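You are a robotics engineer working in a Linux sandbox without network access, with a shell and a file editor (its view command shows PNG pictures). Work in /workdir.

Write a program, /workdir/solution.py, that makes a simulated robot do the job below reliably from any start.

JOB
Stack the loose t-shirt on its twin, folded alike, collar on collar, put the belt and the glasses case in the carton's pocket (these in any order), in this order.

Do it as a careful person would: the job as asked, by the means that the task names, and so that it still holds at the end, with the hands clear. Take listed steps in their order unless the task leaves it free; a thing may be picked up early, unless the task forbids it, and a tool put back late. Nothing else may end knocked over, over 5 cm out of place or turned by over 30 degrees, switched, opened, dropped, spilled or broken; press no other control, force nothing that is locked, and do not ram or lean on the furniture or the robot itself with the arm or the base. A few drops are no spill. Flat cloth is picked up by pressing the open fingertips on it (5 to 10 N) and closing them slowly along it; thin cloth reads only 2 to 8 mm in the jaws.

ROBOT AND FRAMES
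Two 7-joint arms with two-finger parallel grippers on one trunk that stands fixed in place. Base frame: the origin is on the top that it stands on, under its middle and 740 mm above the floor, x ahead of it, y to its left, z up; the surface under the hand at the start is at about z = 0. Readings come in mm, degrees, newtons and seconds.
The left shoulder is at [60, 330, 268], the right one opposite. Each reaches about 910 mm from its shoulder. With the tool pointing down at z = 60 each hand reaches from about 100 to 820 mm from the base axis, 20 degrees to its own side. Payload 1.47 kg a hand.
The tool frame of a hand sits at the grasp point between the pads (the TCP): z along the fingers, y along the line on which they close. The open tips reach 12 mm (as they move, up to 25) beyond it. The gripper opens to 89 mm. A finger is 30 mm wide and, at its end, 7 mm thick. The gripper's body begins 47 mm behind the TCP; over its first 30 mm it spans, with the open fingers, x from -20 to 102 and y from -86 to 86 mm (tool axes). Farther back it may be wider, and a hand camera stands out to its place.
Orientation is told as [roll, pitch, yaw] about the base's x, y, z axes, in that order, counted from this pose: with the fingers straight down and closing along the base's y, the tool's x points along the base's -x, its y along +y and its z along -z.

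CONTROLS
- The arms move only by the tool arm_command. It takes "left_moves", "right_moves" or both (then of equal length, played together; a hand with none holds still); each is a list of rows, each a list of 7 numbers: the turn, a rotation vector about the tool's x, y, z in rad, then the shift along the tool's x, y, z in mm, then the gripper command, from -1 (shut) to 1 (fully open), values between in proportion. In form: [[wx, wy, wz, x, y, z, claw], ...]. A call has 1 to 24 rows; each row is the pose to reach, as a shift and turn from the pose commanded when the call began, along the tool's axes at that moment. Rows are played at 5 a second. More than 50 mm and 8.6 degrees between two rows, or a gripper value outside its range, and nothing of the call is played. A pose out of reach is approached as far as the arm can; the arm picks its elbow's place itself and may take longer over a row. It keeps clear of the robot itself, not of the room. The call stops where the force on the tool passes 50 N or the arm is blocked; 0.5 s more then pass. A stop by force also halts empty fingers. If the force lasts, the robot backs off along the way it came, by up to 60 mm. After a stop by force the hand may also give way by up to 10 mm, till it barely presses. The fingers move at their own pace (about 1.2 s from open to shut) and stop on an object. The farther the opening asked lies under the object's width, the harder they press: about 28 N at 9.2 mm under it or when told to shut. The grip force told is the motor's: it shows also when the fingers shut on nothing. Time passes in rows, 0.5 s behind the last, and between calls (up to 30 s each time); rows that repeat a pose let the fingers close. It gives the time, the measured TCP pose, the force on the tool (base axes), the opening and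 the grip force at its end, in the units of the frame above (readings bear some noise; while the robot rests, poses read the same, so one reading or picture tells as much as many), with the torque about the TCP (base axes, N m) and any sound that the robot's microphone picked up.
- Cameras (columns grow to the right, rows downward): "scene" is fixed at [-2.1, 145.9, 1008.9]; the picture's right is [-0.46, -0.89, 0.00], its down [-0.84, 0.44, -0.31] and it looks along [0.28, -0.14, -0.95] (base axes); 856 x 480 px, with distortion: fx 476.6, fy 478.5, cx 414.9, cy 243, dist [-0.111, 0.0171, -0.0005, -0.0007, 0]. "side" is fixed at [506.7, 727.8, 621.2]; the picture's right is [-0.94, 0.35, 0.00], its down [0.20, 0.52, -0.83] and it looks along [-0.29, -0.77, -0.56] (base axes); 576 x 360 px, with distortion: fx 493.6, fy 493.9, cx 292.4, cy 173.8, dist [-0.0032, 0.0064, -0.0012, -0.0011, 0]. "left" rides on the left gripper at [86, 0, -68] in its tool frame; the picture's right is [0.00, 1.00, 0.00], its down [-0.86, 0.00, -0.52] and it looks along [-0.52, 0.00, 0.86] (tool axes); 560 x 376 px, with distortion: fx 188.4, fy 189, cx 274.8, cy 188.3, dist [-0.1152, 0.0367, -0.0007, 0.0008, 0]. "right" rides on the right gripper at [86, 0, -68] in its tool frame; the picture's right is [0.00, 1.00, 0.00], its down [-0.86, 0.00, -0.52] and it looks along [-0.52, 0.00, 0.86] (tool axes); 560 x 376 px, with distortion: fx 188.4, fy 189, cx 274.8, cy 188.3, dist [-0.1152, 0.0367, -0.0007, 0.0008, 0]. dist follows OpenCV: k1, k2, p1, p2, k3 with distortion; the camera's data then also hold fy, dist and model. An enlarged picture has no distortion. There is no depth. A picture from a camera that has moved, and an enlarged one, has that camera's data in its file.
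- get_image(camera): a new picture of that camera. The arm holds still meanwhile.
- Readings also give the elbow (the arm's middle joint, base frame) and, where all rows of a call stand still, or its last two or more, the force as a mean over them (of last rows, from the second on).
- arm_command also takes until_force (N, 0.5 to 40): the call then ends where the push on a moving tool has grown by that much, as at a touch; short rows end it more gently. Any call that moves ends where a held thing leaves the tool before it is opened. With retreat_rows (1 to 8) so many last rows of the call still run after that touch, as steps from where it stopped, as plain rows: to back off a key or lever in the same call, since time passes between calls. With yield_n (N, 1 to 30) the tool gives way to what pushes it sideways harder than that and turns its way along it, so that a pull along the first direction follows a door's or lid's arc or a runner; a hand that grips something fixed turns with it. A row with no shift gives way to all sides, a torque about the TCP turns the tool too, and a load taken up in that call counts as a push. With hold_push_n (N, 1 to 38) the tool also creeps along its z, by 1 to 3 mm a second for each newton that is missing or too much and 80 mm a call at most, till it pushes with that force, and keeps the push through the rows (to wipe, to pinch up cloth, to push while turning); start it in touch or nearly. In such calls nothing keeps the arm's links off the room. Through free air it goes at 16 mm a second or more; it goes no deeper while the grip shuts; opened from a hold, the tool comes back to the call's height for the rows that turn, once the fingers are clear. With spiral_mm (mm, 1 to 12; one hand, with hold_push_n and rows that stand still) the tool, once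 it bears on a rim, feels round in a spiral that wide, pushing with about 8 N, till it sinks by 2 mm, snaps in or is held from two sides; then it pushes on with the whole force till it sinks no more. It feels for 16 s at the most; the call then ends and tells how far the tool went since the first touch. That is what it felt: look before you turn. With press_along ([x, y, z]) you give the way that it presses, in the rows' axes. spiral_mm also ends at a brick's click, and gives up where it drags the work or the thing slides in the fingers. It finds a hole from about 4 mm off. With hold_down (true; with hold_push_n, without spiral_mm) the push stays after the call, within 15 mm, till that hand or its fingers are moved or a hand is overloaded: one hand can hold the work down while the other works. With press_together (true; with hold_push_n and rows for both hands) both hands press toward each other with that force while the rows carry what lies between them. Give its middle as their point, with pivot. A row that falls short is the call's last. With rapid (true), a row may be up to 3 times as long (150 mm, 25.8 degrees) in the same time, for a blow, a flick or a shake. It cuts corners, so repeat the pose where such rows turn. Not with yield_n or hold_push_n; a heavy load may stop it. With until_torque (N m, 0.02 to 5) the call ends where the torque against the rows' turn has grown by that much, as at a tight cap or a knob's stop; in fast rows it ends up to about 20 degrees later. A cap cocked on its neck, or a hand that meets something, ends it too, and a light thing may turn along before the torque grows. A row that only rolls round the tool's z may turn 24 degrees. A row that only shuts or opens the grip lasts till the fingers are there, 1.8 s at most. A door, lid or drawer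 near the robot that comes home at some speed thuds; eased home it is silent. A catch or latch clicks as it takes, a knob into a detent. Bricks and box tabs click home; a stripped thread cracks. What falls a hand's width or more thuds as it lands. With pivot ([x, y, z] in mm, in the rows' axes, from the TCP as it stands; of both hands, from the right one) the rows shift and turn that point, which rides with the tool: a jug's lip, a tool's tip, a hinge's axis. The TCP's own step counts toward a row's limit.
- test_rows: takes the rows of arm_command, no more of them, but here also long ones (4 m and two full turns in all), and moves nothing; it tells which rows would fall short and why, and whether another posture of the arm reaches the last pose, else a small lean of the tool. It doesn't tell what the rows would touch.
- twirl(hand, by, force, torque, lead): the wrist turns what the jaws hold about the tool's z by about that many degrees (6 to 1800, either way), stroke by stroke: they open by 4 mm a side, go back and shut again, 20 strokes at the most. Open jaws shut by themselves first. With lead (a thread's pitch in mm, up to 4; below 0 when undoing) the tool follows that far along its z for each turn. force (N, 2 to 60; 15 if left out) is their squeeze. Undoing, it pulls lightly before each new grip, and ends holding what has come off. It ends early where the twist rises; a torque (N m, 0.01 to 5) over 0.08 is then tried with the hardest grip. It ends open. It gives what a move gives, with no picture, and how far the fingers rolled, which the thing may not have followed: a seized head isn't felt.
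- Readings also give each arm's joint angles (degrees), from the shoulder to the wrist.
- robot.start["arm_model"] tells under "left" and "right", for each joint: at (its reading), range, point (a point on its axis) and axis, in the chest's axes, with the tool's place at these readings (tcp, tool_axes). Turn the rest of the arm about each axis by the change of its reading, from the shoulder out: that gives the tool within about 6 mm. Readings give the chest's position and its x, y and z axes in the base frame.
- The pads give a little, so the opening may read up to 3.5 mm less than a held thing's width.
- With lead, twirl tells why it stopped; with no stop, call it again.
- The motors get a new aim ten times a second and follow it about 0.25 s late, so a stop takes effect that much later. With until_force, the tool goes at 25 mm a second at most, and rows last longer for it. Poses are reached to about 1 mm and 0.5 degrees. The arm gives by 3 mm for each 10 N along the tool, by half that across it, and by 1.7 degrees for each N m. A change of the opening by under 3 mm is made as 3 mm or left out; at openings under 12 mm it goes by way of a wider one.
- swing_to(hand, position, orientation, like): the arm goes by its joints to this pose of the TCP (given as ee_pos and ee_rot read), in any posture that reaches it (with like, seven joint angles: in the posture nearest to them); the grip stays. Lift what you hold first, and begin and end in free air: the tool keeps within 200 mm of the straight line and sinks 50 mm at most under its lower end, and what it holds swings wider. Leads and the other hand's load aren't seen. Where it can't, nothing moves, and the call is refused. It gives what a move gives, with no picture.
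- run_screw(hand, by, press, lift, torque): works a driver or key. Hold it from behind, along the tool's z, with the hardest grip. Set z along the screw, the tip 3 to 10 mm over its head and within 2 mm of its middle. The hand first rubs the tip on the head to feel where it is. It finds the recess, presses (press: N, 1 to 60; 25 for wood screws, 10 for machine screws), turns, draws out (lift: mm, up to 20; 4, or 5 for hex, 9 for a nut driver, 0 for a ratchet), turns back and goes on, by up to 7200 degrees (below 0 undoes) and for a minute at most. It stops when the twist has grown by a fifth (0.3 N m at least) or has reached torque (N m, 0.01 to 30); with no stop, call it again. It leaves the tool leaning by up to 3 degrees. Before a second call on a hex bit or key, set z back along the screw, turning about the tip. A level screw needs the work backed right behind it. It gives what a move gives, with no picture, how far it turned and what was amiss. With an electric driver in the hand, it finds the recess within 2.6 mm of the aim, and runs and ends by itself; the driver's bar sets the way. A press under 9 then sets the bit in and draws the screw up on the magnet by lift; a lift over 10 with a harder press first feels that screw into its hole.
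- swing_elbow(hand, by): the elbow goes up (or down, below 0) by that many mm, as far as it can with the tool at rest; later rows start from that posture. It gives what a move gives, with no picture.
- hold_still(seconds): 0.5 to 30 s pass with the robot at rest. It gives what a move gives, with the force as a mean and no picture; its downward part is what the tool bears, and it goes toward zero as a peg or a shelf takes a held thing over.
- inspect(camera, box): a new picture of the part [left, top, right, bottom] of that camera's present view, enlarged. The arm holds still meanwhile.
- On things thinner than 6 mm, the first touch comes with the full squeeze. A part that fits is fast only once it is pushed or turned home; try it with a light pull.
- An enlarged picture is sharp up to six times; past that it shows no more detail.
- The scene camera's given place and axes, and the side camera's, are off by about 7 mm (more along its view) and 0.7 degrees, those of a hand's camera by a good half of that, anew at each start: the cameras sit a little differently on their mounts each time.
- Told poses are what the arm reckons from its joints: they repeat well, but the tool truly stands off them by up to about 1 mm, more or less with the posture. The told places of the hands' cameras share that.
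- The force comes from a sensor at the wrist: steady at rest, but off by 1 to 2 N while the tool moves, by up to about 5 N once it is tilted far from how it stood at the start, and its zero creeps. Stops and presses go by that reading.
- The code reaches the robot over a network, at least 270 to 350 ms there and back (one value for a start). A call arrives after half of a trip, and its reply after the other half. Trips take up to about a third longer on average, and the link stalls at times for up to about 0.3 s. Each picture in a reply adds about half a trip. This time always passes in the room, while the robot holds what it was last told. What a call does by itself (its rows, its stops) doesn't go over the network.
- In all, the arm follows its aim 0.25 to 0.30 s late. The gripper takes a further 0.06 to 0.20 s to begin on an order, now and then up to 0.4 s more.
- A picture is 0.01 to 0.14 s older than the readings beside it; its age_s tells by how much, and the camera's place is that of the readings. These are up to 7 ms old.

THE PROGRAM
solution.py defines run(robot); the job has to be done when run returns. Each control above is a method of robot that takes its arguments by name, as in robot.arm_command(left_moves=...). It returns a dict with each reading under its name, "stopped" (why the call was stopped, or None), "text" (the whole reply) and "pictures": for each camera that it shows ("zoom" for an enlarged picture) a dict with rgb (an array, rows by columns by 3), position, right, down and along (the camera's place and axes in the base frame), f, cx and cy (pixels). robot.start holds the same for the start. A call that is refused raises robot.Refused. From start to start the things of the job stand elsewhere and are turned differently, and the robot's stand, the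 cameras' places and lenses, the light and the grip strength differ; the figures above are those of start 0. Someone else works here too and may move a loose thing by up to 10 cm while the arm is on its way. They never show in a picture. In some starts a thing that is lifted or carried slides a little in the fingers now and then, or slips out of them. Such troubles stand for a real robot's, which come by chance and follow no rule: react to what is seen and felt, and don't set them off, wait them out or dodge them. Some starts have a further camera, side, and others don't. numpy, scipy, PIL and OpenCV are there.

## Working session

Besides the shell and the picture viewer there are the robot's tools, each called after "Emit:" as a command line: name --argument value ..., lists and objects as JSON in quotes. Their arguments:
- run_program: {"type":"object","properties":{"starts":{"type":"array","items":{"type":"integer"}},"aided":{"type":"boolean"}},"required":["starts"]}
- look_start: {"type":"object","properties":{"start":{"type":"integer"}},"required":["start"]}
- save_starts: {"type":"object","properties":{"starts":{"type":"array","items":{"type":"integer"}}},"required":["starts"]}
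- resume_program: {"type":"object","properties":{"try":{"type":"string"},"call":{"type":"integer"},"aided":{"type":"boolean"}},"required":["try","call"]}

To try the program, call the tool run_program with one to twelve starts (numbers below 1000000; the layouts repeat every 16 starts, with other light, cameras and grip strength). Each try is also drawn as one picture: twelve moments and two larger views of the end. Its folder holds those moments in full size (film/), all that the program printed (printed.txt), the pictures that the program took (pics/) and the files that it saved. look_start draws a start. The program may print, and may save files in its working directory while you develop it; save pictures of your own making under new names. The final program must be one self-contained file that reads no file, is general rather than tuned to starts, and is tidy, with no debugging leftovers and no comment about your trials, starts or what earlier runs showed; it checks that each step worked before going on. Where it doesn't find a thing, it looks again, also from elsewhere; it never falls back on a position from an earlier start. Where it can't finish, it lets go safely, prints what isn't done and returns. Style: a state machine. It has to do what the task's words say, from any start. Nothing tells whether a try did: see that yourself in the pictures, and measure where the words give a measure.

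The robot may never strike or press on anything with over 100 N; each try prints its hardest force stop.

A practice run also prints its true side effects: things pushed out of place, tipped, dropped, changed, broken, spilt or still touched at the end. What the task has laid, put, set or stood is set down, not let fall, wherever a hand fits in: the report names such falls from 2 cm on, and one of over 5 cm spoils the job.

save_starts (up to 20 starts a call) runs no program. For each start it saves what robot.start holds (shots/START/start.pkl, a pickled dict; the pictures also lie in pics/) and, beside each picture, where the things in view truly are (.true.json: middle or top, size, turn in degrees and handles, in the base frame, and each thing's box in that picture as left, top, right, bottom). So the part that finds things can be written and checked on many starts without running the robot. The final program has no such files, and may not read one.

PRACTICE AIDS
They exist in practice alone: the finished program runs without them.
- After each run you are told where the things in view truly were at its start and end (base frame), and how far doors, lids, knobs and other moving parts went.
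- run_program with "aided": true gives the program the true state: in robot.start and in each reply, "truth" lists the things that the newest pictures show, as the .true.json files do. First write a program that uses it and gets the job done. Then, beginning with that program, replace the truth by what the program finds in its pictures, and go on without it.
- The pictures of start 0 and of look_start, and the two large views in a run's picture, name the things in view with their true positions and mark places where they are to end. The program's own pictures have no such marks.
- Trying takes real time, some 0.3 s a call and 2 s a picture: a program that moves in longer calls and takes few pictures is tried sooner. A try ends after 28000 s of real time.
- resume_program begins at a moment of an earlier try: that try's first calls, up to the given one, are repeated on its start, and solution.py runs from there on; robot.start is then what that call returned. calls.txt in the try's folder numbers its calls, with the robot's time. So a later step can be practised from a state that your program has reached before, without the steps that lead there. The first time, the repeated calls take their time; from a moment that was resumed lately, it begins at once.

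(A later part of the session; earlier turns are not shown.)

```bash
cd /workdir && ls runs | tail -20 && for s in 16 32 24; do echo == $s; grep -B6 -A12 Traceback runs/012_start$s/log.txt | cut -c1-260; done
```

```text
010_start16
010_start24
010_start32
010_start48
010_start64
010_start8
010_start80
011_start0
011_start16
011_start24
011_start32
011_start48
011_start8
012_start0
012_start16
012_start24
012_start32
012_start48
012_start64
012_start80
== 16
frame 0.0 642.0 -76.0 [-241.0, -3.0] [106.0, 440.0] 267.0
flap [-191.0, 348.0] {'left': (174.0, array([31.82470065, -3.34491082])), 'right': (186.0, array([-0., -0.]))}
31 arm_c t=113.2 w=4 l[611,-207,190] F[0.4,0.3,0.2] o26.3 j[57,45,-16,72,2,35,41] r[293,-267,196] F[-0.3,-0.4,-0.1] o88.8 j[-16,-53,27,159,23,72,-13]
32 arm_c t=115.3 w=4 l[614,-213,36] F[0.1,0.0,0.9] o29.6 j[62,65,-23,63,-5,32,53] r[294,-267,35] F[-0.3,-0.3,0.1] o29.6 j[-17,-23,43,173,34,29,-13]
33 push t=118.8 w=23 l[622,-202,30] F[-0.4,-1.6,6.7] o3.7 j[61,64,-23,65,-5,30,53] r[294,-252,27] F[-2.7,-2.3,15.8] o3.7 j[-17,-19,46,172,34,25,-10]
34 arm_c t=123.3 w=40 l[621,-132,42] F[-0.3,0.1,-0.1] o3.3 j[45,50,-12,96,-32,-10,69] r[292,-81,83] F[0.4,-0.5,0.0] o3.7 j[-43,-28,97,138,16,59,33] right hand out of reach, approached as far as the arm can: row 15 (row 15: the arm would meet the other arm; sho
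Traceback (most recent call last):
  File "solution.py", line 273, in run
    try: main(Spy(robot))
         ~~~~^^^^^^^^^^^^
  File "solution.py", line 446, in main
    flap(A,S,W,a,-m,near)
    ~~~~^^^^^^^^^^^^^^^^^
  File "solution.py", line 383, in flap
    arc(A,{h:(W(*G[h]),W(2*sg*F[h]-G[h][0],G[h][1]),.8*abs(G[h][0]-sg*F[h])) for h in HANDS},14,extra=lambda h,f,x:dict(lean=sg*u*lean*f),skip=skip)
    ~~~^^^^^^^^^^^^^^^^^^^^^^^^^^^^^^^^^^^^^^^^^^^^^^^^^^^^^^^^^^^^^^^^^^^^^^^^^^^^^^^^^^^^^^^^^^^^^^^^^^^^^^^^^^^^^^^^^^^^^^^^^^^^^^^^^^^^^^^^^^^^^
  File "solution.py", line 339, in arc
    A.move(path,step)
    ~~~~~~^^^^^^^^^^^
== 32
frame 0.0 636.0 -75.0 [-238.0, -3.0] [103.0, 428.0] 264.0
flap [-196.0, 336.0] {'left': (174.0, array([27.84661307, -2.92679697])), 'right': (180.0, array([-0.,  0.]))}
33 arm_c t=113.3 w=5 l[605,-207,191] F[-1.2,0.2,0.4] o26.0 j[54,44,-11,70,-1,39,42] r[300,-272,195] F[-0.2,-0.5,0.4] o86.8 j[-25,-55,33,158,28,73,-13]
34 arm_c t=115.6 w=4 l[608,-211,34] F[-0.7,0.4,1.2] o28.8 j[58,64,-17,61,-8,37,52] r[300,-271,34] F[0.1,-0.1,0.7] o30.4 j[-23,-23,48,172,37,29,-11]
35 push t=119.2 w=23 l[614,-198,33] F[-2.6,0.2,7.4] o2.0 j[58,62,-18,65,-8,34,52] r[301,-256,28] F[-1.1,-2.6,8.3] o4.4 j[-23,-19,52,171,36,25,-7]
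36 arm_c t=123.2 w=42 l[612,-136,48] F[-0.6,0.4,0.5] o2.0 j[41,47,-3,97,-15,-1,49] r[300,-92,96] F[-0.1,-0.6,0.6] o3.6 j[-39,-32,90,139,21,60,32] right hand out of reach, approached as far as the arm can: row 14 (row 14: the arm would meet the other arm; short
Traceback (most recent call last):
  File "solution.py", line 273, in run
    try: main(Spy(robot))
         ~~~~^^^^^^^^^^^^
  File "solution.py", line 446, in main
    flap(A,S,W,a,-m,near)
    ~~~~^^^^^^^^^^^^^^^^^
  File "solution.py", line 383, in flap
    arc(A,{h:(W(*G[h]),W(2*sg*F[h]-G[h][0],G[h][1]),.8*abs(G[h][0]-sg*F[h])) for h in HANDS},14,extra=lambda h,f,x:dict(lean=sg*u*lean*f),skip=skip)
    ~~~^^^^^^^^^^^^^^^^^^^^^^^^^^^^^^^^^^^^^^^^^^^^^^^^^^^^^^^^^^^^^^^^^^^^^^^^^^^^^^^^^^^^^^^^^^^^^^^^^^^^^^^^^^^^^^^^^^^^^^^^^^^^^^^^^^^^^^^^^^^^^
  File "solution.py", line 339, in arc
    A.move(path,step)
    ~~~~~~^^^^^^^^^^^
== 24
strip 0.0 435.0 183.0 183.0
41 arm_c t=137.4 w=5 l[621,152,176] F[0.1,-0.4,-0.1] o28.4 j[-12,23,35,103,-21,51,122] r[622,-96,172] F[-0.2,-0.2,0.2] o27.6 j[4,25,23,98,-17,52,124]
42 arm_c t=139.5 w=4 l[620,92,36] F[0.1,-0.2,0.4] o28.4 j[0,39,27,102,-34,38,137] r[622,-36,33] F[-0.1,-0.7,1.3] o27.6 j[13,42,18,94,-27,39,136]
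43 push t=143.0 w=21 l[615,92,31] F[2.1,0.1,7.4] o4.4 j[-1,44,30,94,-28,49,130] r[616,-35,29] F[2.1,-0.2,7.2] o5.2 j[12,47,22,86,-20,51,130]
44 arm_c t=149.6 w=40 l[274,92,45] F[0.3,-0.3,0.0] o2.4 j[167,50,-83,164,75,26,105] r[275,-36,45] F[-0.4,-0.6,0.4] o2.8 j[-26,-20,90,160,-18,10,174]
45 arm_c t=151.7 w=11 l[248,92,46] F[0.0,-0.3,0.0] o26.4 j[175,45,-86,167,65,23,117] r[241,-36,47] F[-0.1,-0.9,0.3] o25.6 j[-11,-22,84,163,-10,12,174] left hand out of reach, approached as far as the arm can: row 3 (row 3: joint 1 at its end (1 is at the shoul
Traceback (most recent call last):
  File "solution.py", line 273, in run
    try: main(Spy(robot))
         ~~~~^^^^^^^^^^^^
  File "solution.py", line 448, in main
    half(A,*strip(A,c,0,'d'),kind)
    ~~~~^^^^^^^^^^^^^^^^^^^^^^^^^^
  File "solution.py", line 406, in half
    slide_off(A,{h:sg*w for h in HANDS},26 if kind=='a' else 32,35,2)
    ~~~~~~~~~^^^^^^^^^^^^^^^^^^^^^^^^^^^^^^^^^^^^^^^^^^^^^^^^^^^^^^^^
  File "solution.py", line 368, in slide_off
    A.move({h:[dict(opening=opening),dict(tip=A.tip(h)+at(dirs[h]*run,up)),dict(tip=A.tip(h)+at(dirs[h]*(run+14),80))] for h in dirs},25)
    ~~~~~~^^^^^^^^^^^^^^^^^^^^^^^^^^^^^^^^^^^^^^^^^^^^^^^^^^^^^^^^^^^^^^^^^^^^^^^^^^^^^^^^^^^^^^^^^^^^^^^^^^^^^^^^^^^^^^^^^^^^^^^^^^^^^^^
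```

```bash
cd /workdir && cat dev/core.py dev/dbg.py
```

```text
import numpy as np
import cv2
from scipy.spatial.transform import Rotation

HANDS = ("left", "right")
SIDE = {"left": 1, "right": -1}
DOWN = np.diag([-1.0, 1.0, -1.0])
TIP = 25.0
GRIPPER = np.array([[102, 22, -72], [102, -22, -72], [102, 22, -115], [102, -22, -115],
                    [20, 70, -75], [20, -70, -75], [-20, 70, -75], [-20, -70, -75]])
CAMERA_AT = np.array([86.0, 0.0, -68.0])
CAMERA_AXES = np.array([[0, 1, 0], [-0.857, 0, -0.515], [-0.515, 0, 0.857]])


class Trouble(Exception):
    """A step did not go as planned."""


def heading(deg):
    return np.array([np.cos(np.radians(deg)), np.sin(np.radians(deg))])


def bearing(v):
    return float(np.degrees(np.arctan2(v[1], v[0])))


def wrap(deg, period=360):
    return (deg + period / 2) % period - period / 2


def norm(v):
    return float(np.linalg.norm(v))


def at(xy, z):
    return np.array([xy[0], xy[1], z], float)


def rotation(yaw, lean):
    tilt = Rotation.from_rotvec([lean[1], -lean[0], 0], degrees=True)
    return (tilt * Rotation.from_euler("z", yaw, degrees=True)).as_matrix() @ DOWN


def turn_between(a, b):
    return float(np.degrees(np.arccos(np.clip((np.trace(a.T @ b) - 1) / 2, -1, 1))))


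class Arms:
    """Moves the hands. A hand's state is [x, y, z of the shut fingertips, yaw, lean x, lean y, opening]."""

    def __init__(self, robot):
        self.robot = robot
        self.reply = robot.start
        self.shoulder = {h: np.array([60.0, 330.0 * SIDE[h], 268.0]) for h in HANDS}
        self.aim, self.state = {}, {}
        self.wall = 690.0
        for h in HANDS:
            opening = self.opening(h)
            self.state[h] = np.array([0, 0, 0, 0, 0, 0, opening if opening > 15 else 0.0])
            self.resync(h)

    def opening(self, h):
        return self.reply[h + "_opening"]

    def force(self, h):
        return np.array(self.reply[h + "_contact_force"], float)

    def measured(self, h):
        turn = Rotation.from_euler("xyz", self.reply[h + "_ee_rot"], degrees=True)
        return np.array(self.reply[h + "_ee_pos"], float), turn.as_matrix() @ DOWN

    def tip(self, h):
        return self.state[h][:3].copy()

    def azimuth(self, h, xy):
        return bearing(np.asarray(xy)[:2] - self.shoulder[h][:2])

    def unwound(self, h, xy, yaw):
        """The yaw counted so that the wrist gets there without passing its end stop."""
        back = self.azimuth(h, xy) + 180 * SIDE[h]
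        return back + wrap(yaw - back)

    def lean(self, h, tip, yaw, wish=(0, 0)):
        """The lean nearest to the wished one that keeps the wrist in reach and the gripper off the wall."""
        wish, outward = np.asarray(wish, float), heading(self.azimuth(h, tip))
        aside = wish - (wish @ outward) * outward
        length = 272 * np.cos(np.radians(norm(aside)))
        t = np.radians(np.arange(-40, 60.1, 0.25))
        flat = norm(tip[:2] - self.shoulder[h][:2]) - length * np.sin(t) - 76 * np.cos(t)
        span = np.hypot(np.hypot(flat, 272 * np.sin(np.radians(norm(aside)))),
                        tip[2] + length * np.cos(t) - 76 * np.sin(t) - self.shoulder[h][2])
        miss = np.maximum(span - 628, 0) + np.maximum(165 - flat, 0)
        lean = aside + np.degrees(t[np.argmin(miss + np.abs(t - np.radians(wish @ outward)))]) * outward
        while lean[0] < 45 and tip[0] + (GRIPPER @ rotation(yaw, lean)[0]).max() > self.wall - 8:
            lean[0] += 0.5
        return lean

    def pose(self, h, state):
        turn = rotation(state[3], self.lean(h, state[:3], state[3], state[4:6]))
        return state[:3] - TIP * turn[:, 2], turn

    def resync(self, h):
        place, turn = self.aim[h] = self.measured(h)
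        tip, z = place + TIP * turn[:, 2], turn[:, 2]
        lean = np.degrees(np.arccos(np.clip(-z[2], -1, 1))) * heading(bearing(z))
        upright = rotation(0, lean).T @ turn
        self.state[h][:6] = [*tip, self.unwound(h, tip, -bearing(upright[:, 0])), *lean]

    def grip_pose(self, h, xy, closing):
        """Yaw and lean for a pinch: near the wished line of closing, with both fingertips equally low."""
        outward = self.azimuth(h, xy) + 180
        options = [(abs(off) + 2 * abs(tilt) + 0.02 * abs(wrap(yaw - outward)), yaw, tilt)
                   for off in range(-90, 90, 6) for yaw in (closing + 90 + off, closing - 90 + off)
                   for tilt in range(-56, 17, 4) if abs(wrap(yaw - outward)) < 150]
        for _, yaw, tilt in sorted(options):
            wish = tilt * heading(yaw)
            if all(norm(self.lean(h, at(xy + shift * heading(yaw + 90), 0), yaw, wish) - wish) < 0.4
                   for shift in (-12, 12)):
                return yaw, wish
        raise Trouble("a place is out of the %s hand's reach" % h)

    def goal(self, h, last, tip=None, yaw=None, lean=None, opening=None):
        state = last.copy()
        if tip is not None:
            state[:3] = tip
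        if yaw is not None:
            state[3] = self.unwound(h, state[:2], yaw)
        if lean is not None:
            state[4:6] = lean
        if opening is not None:
            state[6] = opening
        return state

    def plan(self, paths, step):
        """Rows of states for each hand, through the way points (dicts for goal)."""
        now = {h: self.state[h] for h in paths}
        rows = {h: [] for h in paths}
        for points in zip(*paths.values()):
            then = {h: self.goal(h, now[h], **p) for h, p in zip(paths, points)}
            count = max(1, *(int(np.ceil(max(norm((then[h] - now[h])[:3]) / step,
                                             norm((then[h] - now[h])[3:6]) / 8))) for h in paths))
            while True:
                leg = {h: np.linspace(now[h], then[h], count + 1) for h in paths}
                if all(self.smooth(h, leg[h]) for h in paths):
                    break
                count += 1
            for h in paths:
                rows[h] += list(leg[h][1:])
            now = then
        return rows

    def smooth(self, h, states):
        poses = [self.pose(h, s) for s in states]
        return all(norm(b[0] - a[0]) < 48 and turn_between(a[1], b[1]) < 8.2 for a, b in zip(poses, poses[1:]))

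    def moves(self, rows):
        moves = {}
        for h, states in rows.items():
            origin, axes = self.aim[h]
            moves[h + "_moves"] = []
            for state in states:
                place, turn = self.pose(h, state)
                row = [*Rotation.from_matrix(axes.T @ turn).as_rotvec(), *(axes.T @ (place - origin)),
                       np.clip(state[6] / 44.4 - 1, -1, 1)]
                moves[h + "_moves"].append([float(v) for v in row])
        return moves

    def play(self, rows, **options):
        self.reply = self.robot.arm_command(**self.moves(rows), **options)
        for h, states in rows.items():
            self.state[h] = states[-1].copy()
            self.aim[h] = self.pose(h, states[-1])

    def arrived(self, h):
        place, turn = self.measured(h)
        return norm(place - self.aim[h][0]) < 9 and turn_between(turn, self.aim[h][1]) < 4

    def move(self, paths, step=45):
        rows = self.plan(paths, step)
        count = len(next(iter(rows.values())))
        for part in np.array_split(np.arange(count), -(-count // 24)):
            self.play({h: [rows[h][i] for i in part] for h in rows})
            if self.reply["stopped"] or not all(self.arrived(h) for h in rows):
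                for h in rows:
                    self.resync(h)
                raise Trouble("a move ended early: %s" % self.reply["stopped"])

    def go(self, h, tip=None, step=45, **rest):
        self.move({h: [dict(tip=tip, **rest)]}, step)

    def swing(self, h, tip, yaw, lean=(0, 0)):
        """Goes there by the joints, into the plain elbow-up posture."""
        state = self.goal(h, self.state[h], tip, yaw, lean)
        place, turn = self.pose(h, state)
        azimuth = self.azimuth(h, tip)
        like = [-SIDE[h] * azimuth, 0, 0, 100, 0, 80, float(SIDE[h] * (state[3] - azimuth) - 180)]
        angles = Rotation.from_matrix(turn @ DOWN).as_euler("xyz", degrees=True)
        self.reply = self.robot.swing_to(hand=h, position=place.tolist(), orientation=angles.tolist(), like=like)
        self.state[h], self.aim[h] = state, (place, turn)
        if not self.arrived(h):
            self.resync(h)
            raise Trouble("a swing ended early")

    def pinch(self, grips, opening=30, push=7, top=3, clear=70):
        """grips: hand -> (place, yaw, lean, direction of the finger that is to stay still or None)."""
        start = {h: at(xy + 9 * np.sin(np.radians(lean)), top + 6 + 9 * np.sin(np.radians(norm(lean))))
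                 for h, (xy, yaw, lean, still) in grips.items()}
        self.move({h: [dict(tip=start[h] + [0, 0, clear], yaw=grips[h][1], lean=grips[h][2], opening=opening),
                       dict(tip=start[h])] for h in grips})
        rows = {}
        for h, (xy, yaw, lean, still) in grips.items():
            across = heading(yaw + 90)
            shift = 0 * across if still is None else across * np.sign(across @ still) * opening / 2
            parts = [0, 0, 0, 0, 0, 0.17, 0.33, 0.5, 0.67, 0.83, 1, 1, 1]
            rows[h] = [self.goal(h, self.state[h], start[h] + at(shift * p + across * 0.3 * (i % 2), 0),
                                 opening=opening * (1 - p)) for i, p in enumerate(parts)]
        self.play(rows, hold_push_n=push)
        for h in grips:
            place, turn = self.aim[h]
            sunk = (self.measured(h)[0] - place) @ turn[:, 2] + 0.5 * push
            self.aim[h] = (place + sunk * turn[:, 2], turn)
            self.state[h][:3] += sunk * turn[:, 2]

    def let_go(self, hands, opening=26, rise=70):
        self.move({h: [dict(opening=opening), dict(tip=self.tip(h) + [0, 0, 20]),
                       dict(tip=self.tip(h) + [0, 0, rise])] for h in hands})


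def project(camera, points):
    p = np.atleast_2d(points) - camera["position"]
    depth = np.maximum(p @ camera["along"], 1e-3)
    x, y = p @ camera["right"] / depth, p @ camera["down"] / depth
    if "dist" in camera:
        k1, k2, p1, p2, k3 = camera["dist"]
        r = np.minimum(x * x + y * y, 3.0)
        x, y = x * k + 2 * p1 * x * y + p2 * (r + 2 * x * x), y * k + p1 * (r + 2 * y * y) + 2 * p2 * x * y
    return np.stack([camera["f"] * x + camera["cx"], camera.get("fy", camera["f"]) * y + camera["cy"]], -1)

import time, pickle, os, sys
def LOG(*a):
    with open('log.txt','a') as f: print(*[np.round(x,1).tolist() if isinstance(x,(np.ndarray,np.floating,float)) else x for x in a],file=f)
def startno(): return int(os.getcwd().split('start')[-1].split('_')[0])
class Spy:
    """logs all calls, saves pictures"""
    def __init__(s,robot):
        s.r=robot; s.start=robot.start; s.Refused=robot.Refused; s.truth={}; s.n=0; s.last=robot.start; s.tag=''
        s.see(robot.start)
        if 'left' not in s.start['pictures'] or 'scene' not in s.start['pictures']:
            d=pickle.load(open('/workdir/shots/%d/start.pkl'%(startno()%16),'rb'))
            s.start['pictures']=dict(d['pictures']); s.start['arm_model']=d['arm_model']
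            if startno()>15: s.start['pictures']['scene']=robot.get_image(camera='scene')['pictures']['scene']; s.n+=1
            if 'left_ee_pos' not in s.start:
                s.start.update({k:v for k,v in robot.hold_still(seconds=.5).items() if k!='pictures'}); s.n+=1
    def see(s,r):
        for t in r.get('truth') or []: s.truth[t['name']]=t
    def __getattr__(s,name):
        def call(**kw):
            t0=time.time(); r=getattr(s.r,name)(**kw); s.n+=1; s.see(r)
            if name in('get_image','inspect'):
                p=dict(next(iter(r['pictures'].values()))); p['truth']=r.get('truth'); p['state']={k:v for k,v in s.last.items() if k not in('pictures','text','truth','arm_model')}; p['cam']=kw['camera']
                f='p%03d%s'%(s.n,s.tag); pickle.dump(p,open(f+'.pkl','wb'))
                LOG(s.n,name,kw['camera'],f,*[[np.array(t[k]).astype(int).tolist() for k in('own_corners','neck','corners','top_z')]+[t['lies_open']] for t in r.get('truth') or [] if 'neck' in t])
            elif name=='test_rows': LOG(s.n,name,r['text'][:300])
            else:
                s.last=r
                hs=[h for h in HANDS if h+'_moves' in kw or kw.get('hand')==h]
                extra=[l[:170] for l in r['text'].split('\n') if not l.startswith(('left_','right_','chest','time')) and 'joints allow' not in l]
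                LOG(s.n,'push' if 'hold_push_n' in kw else name[:5],'t=%.1f w=%.0f'%(r['time_s'],time.time()-t0),*[f"{h[0]}{np.round(r[h+'_ee_pos']).astype(int).tolist()} F{r[h+'_contact_force']} o{r[h+'_opening']} j{np.round(r[h+'_joint angles']).astype(int).tolist()}".replace(', ',',') for h in hs],*extra)
            return r
        return call
def run(robot):
    try: main(Spy(robot))
    except Exception as e:
        import traceback; LOG(traceback.format_exc()); print('EXC',repr(e))
```

```bash
cd /workdir && cat dev/exp.py dev/e10.py
```

```text
def unit(v): v=np.array(v,float); return v/np.linalg.norm(v)
class Top:
    def __init__(s,cam,x0,x1,y0,y1,z=3):
        s.o=np.array([x0,y0],float)
        X,Y=np.meshgrid(np.arange(x0,x1),np.arange(y0,y1),indexing='ij')
        u=project(cam,np.stack([X.ravel(),Y.ravel(),np.full(X.size,z)],-1)).astype(np.float32).reshape(*X.shape,2)
        im=cv2.remap(cam['rgb'],u[...,0],u[...,1],cv2.INTER_LINEAR).astype(np.float32)
        im=cv2.GaussianBlur(im,(0,0),1)
        sat=(im.max(-1)-im.min(-1))/(im.max(-1)+1)
        g=im[(sat<.25)&(im.min(-1)>45)]
        s.im=im/np.median(g,0)
    def yellow(s):
        r,g,b=s.im.transpose(2,0,1)
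        return ((g-b)/(g+b+.02)>.33)&(r>g)&(r<2*g)
    def outline(s,near):
        m=cv2.morphologyEx(s.yellow().astype(np.uint8),cv2.MORPH_OPEN,np.ones((3,3)))
        cs=[c[:,0,::-1]+s.o for c in cv2.findContours(m,cv2.RETR_EXTERNAL,cv2.CHAIN_APPROX_NONE)[0] if cv2.contourArea(c)>4000]
        return min(cs,key=lambda c:np.linalg.norm(c.mean(0)-near))
def zoom(A,cam,c,rx,ry,z0=0,z1=0,tag=''):
    k=dict(A.robot.start['pictures'][cam])
    if cam in HANDS:
        p,R=A.measured(cam); ax=CAMERA_AXES@R.T; k.update(position=p+R@CAMERA_AT,right=ax[0],down=ax[1],along=ax[2])
    u=project(k,np.array([[c[0]+a*rx,c[1]+b*ry,z] for a in(-1,1) for b in(-1,1) for z in(z0,z1)],float)); H,W=k['rgb'].shape[:2]
    A.robot.tag=tag
    return A.robot.inspect(camera=cam,box=[int(v) for v in(max(0,u[:,0].min()),max(0,u[:,1].min()),min(W,u[:,0].max()),min(H,u[:,1].max()))])['pictures']['zoom']
def view(A,c,tag,r=280,h='right',height=500,z=3):
    o='left' if h=='right' else 'right'
    R=rotation(180,(15,0)); tip=at(c,height)-R@CAMERA_AT+TIP*R[:,2]
    A.move({h:[dict(tip=tip,yaw=180,lean=(15,0),opening=89)],o:[dict(tip=[380,np.clip(c[1]+SIDE[o]*400,-430,500) if h=='right' else -400,250],lean=(0,0))]})
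    cam=zoom(A,h,c,r,r,z,z,tag)
    return Top(cam,int(c[0])-300,int(c[0])+300,int(c[1])-300,int(c[1])+290,z).outline(c)
def stretch(A,c,z,u,d,dmax):
    while d<dmax and (A.force('right')-A.force('left'))[:2]@u<1.2:
        d+=8; A.move({h:[dict(tip=at(c+SIDE[h]*d*u,z))] for h in HANDS})
    return d-3
def lay1(A,xend=305):
    T=A.robot.truth
    oc=np.array(T['yellow t-shirt']['own_corners'])[:,:2]
    B,a=oc[2],oc[3]
    ang=np.arctan2(*(a-B)[::-1])-np.arctan2(164,-121)
    M=np.array([[np.cos(ang),-np.sin(ang)],[np.sin(ang),np.cos(ang)]])
    ang=np.degrees(ang)
    pa=a+M@[-12,-8]; pb=B+M@[0,-8]
    A.swing('left',[380,pa[1]+180,230],135+ang)
    A.swing('right',[pb[0]-50,pb[1]-50,200],-90+ang)
    A.pinch({'right':(pb,-90+ang,np.zeros(2),None)},36,clear=110)
    A.go('right',[pb[0]-20,pb[1]-90,25])
    A.pinch({'left':(pa,135+ang,np.zeros(2),None)},36,clear=110)
    yc=T["carton's pocket"]['top'][1]-305
    A.move({'left':[dict(tip=at(pa,100)),dict(tip=[520,yc+190,270],yaw=90),dict(tip=[560,yc+208,340])],'right':[dict(tip=[pb[0]-40,pb[1]-100,100]),dict(tip=[520,yc-190,270],yaw=-90),dict(tip=[560,yc-208,340])]})
    d=stretch(A,np.array([560,yc]),340,np.array([0,1]),208,250)
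    A.move({h:[dict(tip=[x,yc+SIDE[h]*d,z]) for x,z in[(635,320),(635,265),(505,145),(395,55),(xend,15)]] for h in HANDS})
    A.let_go(HANDS,30,120)
    return yc

def arc(A,jobs,zend,z0=5,n=8,step=25,extra=lambda h,f,x:{},skip=0):
    path={}
    for h,(p,q,H) in jobs.items():
        path[h]=[]
        for t in np.linspace(0,np.pi,n+1)[1+skip:]:
            x=p+(q-p)*(1-np.cos(t))/2; f=t/np.pi
            path[h].append(dict(tip=at(x,H*np.sin(t)+zend*f+z0*(1-f)),**extra(h,f,x)))
    A.move(path,step)
def lay2(A,yc,th,H):
    view(A,[400,yc],'a')
    oc=np.array(A.robot.truth['yellow t-shirt']['own_corners'])[:,:2]
    u=unit(oc[0]-oc[1]); w=np.array([u[1],-u[0]]); a=bearing(w)
    P={'left':oc[0]-u*15-w*10,'right':oc[1]+u*15-w*10}
    A.pinch({h:(P[h],*A.grip_pose(h,P[h],a),None) for h in HANDS},30)
    d=norm(P['left']-P['right'])/2; m=(P['left']+P['right'])/2
    w=heading(th); u=heading(th+90); dy={h:A.state[h][3]+th-a for h in HANDS}
    pt=lambda h,s,z:dict(tip=at(H+s*w+SIDE[h]*d*u,z))
    A.move({h:[dict(tip=at(P[h]-[60,0],130),lean=(0,0)),dict(pt(h,-230,380),yaw=dy[h]),pt(h,-280,465)] for h in HANDS})
    A.move({h:[pt(h,-470,455)]+[{}]*8 for h in HANDS})
    A.move({h:[pt(h,s,z) for s,z in [(-380,390),(-200,205),(-95,95),(-35,28),(-18,10)]] for h in HANDS})
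    A.let_go(HANDS)
def frame(a,hem,uc):
    w=heading(a); u=heading(a+90)
    return lambda U,V: u*(U+uc)+w*(hem-V)
def measure(A,c,th,tag,open_side=0):
    P=view(A,c,tag)
    w=heading(th); far=P[P@w>(P@w).max()-220]
    a=th+wrap(cv2.minAreaRect(far.astype(np.float32))[2]-th,90)
    w=heading(a); u=heading(a+90)
    far=P[P@w>(P@w).max()-220]
    hem=(far@w).max()-3; uc=((far@u).max()+(far@u).min())/2
    if open_side: uc=open_side*((far@u*open_side).max()-161)
    S=np.stack([P@u-uc,hem-P@w],-1)
    LOG('frame',a,hem,uc,S.min(0),S.max(0),np.ptp(far@u))
    return S,frame(a,hem,uc),a
def slide_off(A,dirs,opening=26,run=16,up=14):
    A.move({h:[dict(opening=opening),dict(tip=A.tip(h)+at(dirs[h]*run,up)),dict(tip=A.tip(h)+at(dirs[h]*(run+14),80))] for h in dirs},25)
def flap(A,S,W,a,sg,near,to=None,op=30,lean=30,push=7,V=92):
    u=heading(a+90); w=heading(a); L=S[:,1].max(); far='left' if near=='right' else 'right'
    row=S[abs(S[:,1]-(L-V))<4]; U=min((sg*row[:,0]).max()-op/2-7,200)
    G={near:(sg*U,L-V),far:(sg*(157-op/2-5),20)}; P={h:W(*G[h]) for h in HANDS}; F={near:84,far:92}
    g={h:A.grip_pose(h,P[h],a+90) for h in HANDS}
    LOG('flap',np.array(G[near]),g)
    A.move({h:[dict(tip=at(P[h],170),yaw=g[h][0],lean=(0,0))] for h in HANDS})
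    A.pinch({h:(P[h],*g[h],-sg*u) for h in HANDS},op,push)
    G={h:((A.tip(h)[:2]-W(0,0))@u,(W(0,0)-A.tip(h)[:2])@w) for h in HANDS}
    skip=0
    if to:
        W2,a2=to
        A.move({h:[dict(tip=at(W(*G[h]),25),lean=(0,0)),dict(tip=at((W(*G[h])+W2(G[h][0]-sg*22,G[h][1]))/2,60)),dict(tip=at(W2(G[h][0]-sg*22,G[h][1]),60),yaw=g[h][0]+a2-a)] for h in HANDS},20)
        W,a,skip=W2,a2,3; u=heading(a+90)
    arc(A,{h:(W(*G[h]),W(2*sg*F[h]-G[h][0],G[h][1]),.8*abs(G[h][0]-sg*F[h])) for h in HANDS},14,extra=lambda h,f,x:dict(lean=sg*u*lean*f),skip=skip)
    slide_off(A,{h:-sg*u for h in HANDS})
def strip(A,c,th,tag,z=8):
    P=view(A,c,tag,z=z)
    a=th+wrap(cv2.minAreaRect(P.astype(np.float32))[2]-th,90)
    w=heading(a); u=heading(a+90); hem=(P@w).max()-2; L=hem-(P@w).min()-2
    far=P[P@w>hem-60]; uc=((far@u).max()+(far@u).min())/2
    LOG('strip',a,L,np.ptp(P@u),np.ptp(far@u))
    return frame(a,hem,uc),a,L,np.ptp(far@u)
def outward(A,h,p,a):
    az=A.azimuth(h,p)
    return az+SIDE[h]*min((SIDE[h]*(a-90*SIDE[h]-az)-90)%360+90,338)
def two(A,P,a,op,push,top,still,tilt=0):
    u=heading(a+90); yaw={h:outward(A,h,P[h],a) for h in HANDS}
    A.move({h:[dict(tip=at(P[h]+SIDE[h]*u*60,150),yaw=yaw[h],lean=(0,0),opening=op)] for h in HANDS})
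    A.pinch({h:(P[h],yaw[h],still*tilt,still) for h in HANDS},op,push,top=top)
def half(A,W,a,L,wd,kind):
    u=heading(a+90); w=heading(a); d=64
    if kind=='a':
        two(A,{h:W(SIDE[h]*d,18) for h in HANDS},a,28,8,5,-w); sg=-1; T=L-108
    else:
        two(A,{h:W(SIDE[h]*d,L-35) for h in HANDS},a,40,9,6,w); sg=1; T=L-112
    arc(A,{h:(A.tip(h)[:2],A.tip(h)[:2]+sg*w*T,140) for h in HANDS},24,n=10,step=35,extra=lambda h,f,x:dict(yaw=outward(A,h,x,a),lean=-sg*w*25*f))
    slide_off(A,{h:sg*w for h in HANDS},26 if kind=='a' else 32,35,2)
    A.move({h:[dict(tip=A.tip(h)+at(SIDE[h]*u*60-sg*w*80,100),lean=(0,0))] for h in HANDS})
def slide(A,pocket,b,shift):
    n=heading(b+90); p=pocket-n*41; yaw=b+180
    A.go('right',[350,-400,250],lean=(0,0))
    A.move({'left':[dict(tip=at(p,150),yaw=yaw,lean=(0,0),opening=34),dict(tip=at(p,20)),dict(opening=0)]})
    A.move({'left':[dict(tip=at(p+shift,20))]},20)
    A.move({'left':[dict(opening=24),dict(tip=at(p+shift,150))]})
def carry(A,c,kind,op,push,tilt):
    P=view(A,c,'e',z=10)
    a=wrap(cv2.minAreaRect(P.astype(np.float32))[2],90); sg=-1 if kind=='a' else 1
    w=heading(a)*sg; u=heading(a+90); end=(P@w).max()-2; L=end-(P@w).min()-2
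    uc=((P@u).max()+(P@u).min())/2
    LOG('packet',a,L,np.ptp(P@u))
    T=A.robot.truth['folded yellow t-shirt']; C=np.array(T['centre'][:2]); b=T['yaw']+90; e=heading(b); n=heading(b+90)
    pocket=C-n*162
    shift=np.array([0,300-C[1] if C[1]>340 else 0])
    if shift[1]<-15:
        slide(A,pocket,b,shift); C=C+shift
    d=63; V=(16 if kind=='a' else 8)
    two(A,{h:u*(uc+SIDE[h]*d)+w*(end-V-op/2) for h in HANDS},a,op,push,10,-w,tilt)
    G={h:A.tip(h)[:2] for h in HANDS}
    A.move({h:[dict(tip=at(G[h]-w*s,z),lean=(0,0)) for s,z in[(25,80),(80,170),(100,270)]] for h in HANDS},35)
    pt=lambda h,s,z:at(C+s*e+SIDE[h]*d*n,z); E=112-V-op
    A.move({h:[dict(tip=pt(h,-140,270),yaw=b-90*SIDE[h])]+[{}]*6 for h in HANDS},35)
    zoom(A,'side',C-e*140,100,140,30,300,'h')
    A.move({h:[dict(tip=pt(h,-140,235)),dict(tip=pt(h,-85,185)),dict(tip=pt(h,E-40,80),lean=-e*15),dict(tip=pt(h,E,46),lean=-e*25)] for h in HANDS},30)
    slide_off(A,{h:e for h in HANDS},40,40,3)
    A.move({h:[dict(tip=A.tip(h)+at(SIDE[h]*n*60-e*60,100),lean=(0,0))] for h in HANDS})
    A.go('right',[350,-300,250],lean=(0,0))
    view(A,C,'f',r=170,h='left',height=450,z=30)
def main(robot):
    A=Arms(robot); v=startno()//16
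    yc=lay1(A); m=1 if yc<40 else -1; near='right' if m>0 else 'left'
    th=float(np.clip(-yc/10,-20,20)); H=np.array([605,yc+4.4*th])
    lay2(A,yc,th,H)
    S,W,a=measure(A,H-200*heading(th),th,'b')
    yt=-60 if m>0 else 20; c=np.array([430,yt])
    flap(A,S,W,a,m,near,(frame(0,635,yt),0))
    S,W,a=measure(A,c-[0,40*m],0,'c',-m)
    flap(A,S,W,a,-m,near)
    kind='aab'[v%3]
    half(A,*strip(A,c,0,'d'),kind)
    carry(A,c+[-100 if kind=='a' else 100,0],kind,[42,54][v//3%2],[9,12][v//3%2],[0,7,7][v%3])
```

```bash
cd /workdir && ls runs/012_start0 runs/012_start80 && cat dev/raw.py dev/tops.py && python3 dev/raw.py v/a.png 4 480 1 runs/012_start{0,48,64,80}/p*e.pkl runs/012_start{0,48,64,80}/p*h.pkl runs/012_start{0,48,64,80}/p*f.pkl
```

```text
runs/012_start0:
calls.txt
film
film.png
log.txt
p014a.pkl
p023b.pkl
p031c.pkl
p038d.pkl
p046e.pkl
p052h.pkl
p058f.pkl
pics
printed.txt
solution.py

runs/012_start80:
calls.txt
film
film.png
log.txt
p015a.pkl
p024b.pkl
p032c.pkl
p039d.pkl
p047e.pkl
p053h.pkl
p059f.pkl
pics
printed.txt
solution.py
# raw.py out cols width crop files.pkl
import pickle,cv2,sys,numpy as np
a=sys.argv; cols=int(a[2]); W=int(a[3]); cr=float(a[4]); ims=[]
for f in a[5:]:
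    im=pickle.load(open(f,'rb'))['rgb'][...,::-1] if f.endswith('pkl') else cv2.imread(f)
    h,w=im.shape[:2]; im=im[:,int(w*cr):w-int(w*cr)]; im=np.clip(im*(150/np.percentile(im,80)),0,255).astype(np.uint8)
    k=W/im.shape[1]; im=cv2.resize(im,None,fx=k,fy=k,interpolation=cv2.INTER_AREA)[:,:W]; im=np.pad(im,((0,0),(0,W-im.shape[1]),(0,0)))
    cv2.putText(im,f.replace('runs/','').replace('start','')[:-4],(3,12),0,.45,(0,255,0),1); ims.append(im)
H=max(i.shape[0] for i in ims); ims=[np.pad(i,((0,H-i.shape[0]),(0,0),(0,0))) for i in ims]
while len(ims)%cols: ims.append(ims[0]*0)
cv2.imwrite(a[1],np.vstack([np.hstack(ims[i:i+cols]) for i in range(0,len(ims),cols)]))
import sys; sys.path.insert(0,'/workdir/dev')
from vis import *
# tops.py out cols x0 x1 y0 y1 z scale files
a=sys.argv; cols=int(a[2]); x0,x1,y0,y1,z,s=map(float,a[3:9])
ims=[]
for f in a[9:]:
    im=top(load(f),x0,x1,y0,y1,z,s); cv2.putText(im,f.replace('runs/','')[:-4],(30,im.shape[0]-6),0,.5,(0,255,0),1); ims.append(im)
while len(ims)%cols: ims.append(ims[0]*0)
cv2.imwrite(a[1],np.vstack([np.hstack(ims[i:i+cols]) for i in range(0,len(ims),cols)]))Traceback (most recent call last):
  File "/workdir/dev/raw.py", line 6, in <module>
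    h,w=im.shape[:2]; im=im[:,int(w*cr):w-int(w*cr)]; im=np.clip(im*(150/np.percentile(im,80)),0,255).astype(np.uint8)
                                                                         ~~~~~~~~~~~~~^^^^^^^
    return _quantile_unchecked(
        a, q, axis, out, overwrite_input, method, keepdims, weights)
    return _ureduce(a,
                    func=_quantile_ureduce_func,
    ...<5 lines>...
                    overwrite_input=overwrite_input,
                    method=method)
    r = func(a, **kwargs)
    result = _quantile(arr,
                       quantiles=q,
    ...<2 lines>...
                       out=out,
                       weights=wgt)
    previous = arr[previous_indexes]
               ~~~^^^^^^^^^^^^^^^^^^
IndexError: index 0 is out of bounds for axis 0 with size 0
```

View /workdir/v/a.png

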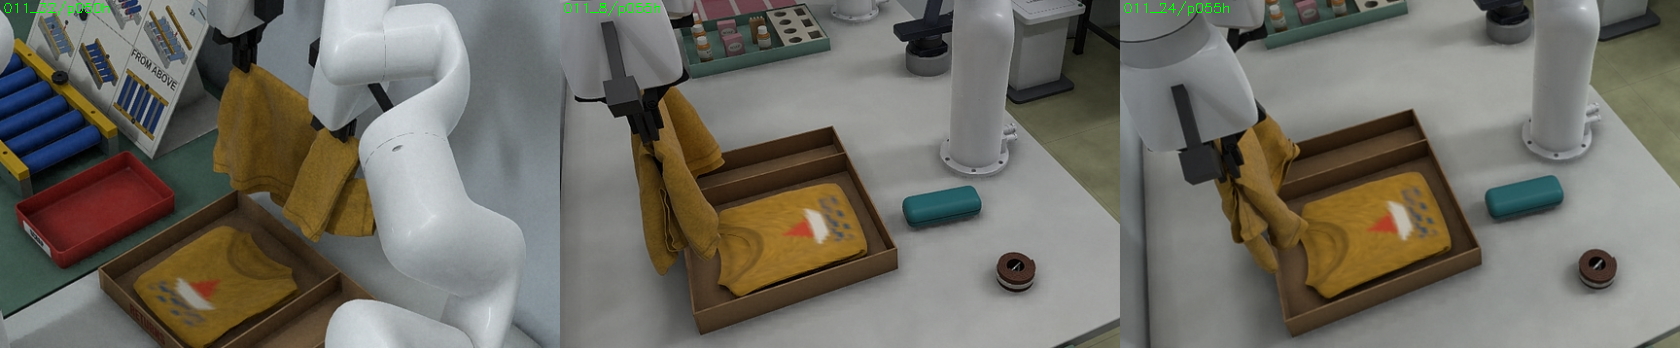

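```bash
cd /workdir && python3 dev/raw.py v/a.png 4 420 0 runs/012_start{0,48,64,80}/p*e.pkl runs/012_start{0,48,64,80}/p*h.pkl runs/012_start{0,48,64,80}/p*f.pkl
```

```text
(no output)
```

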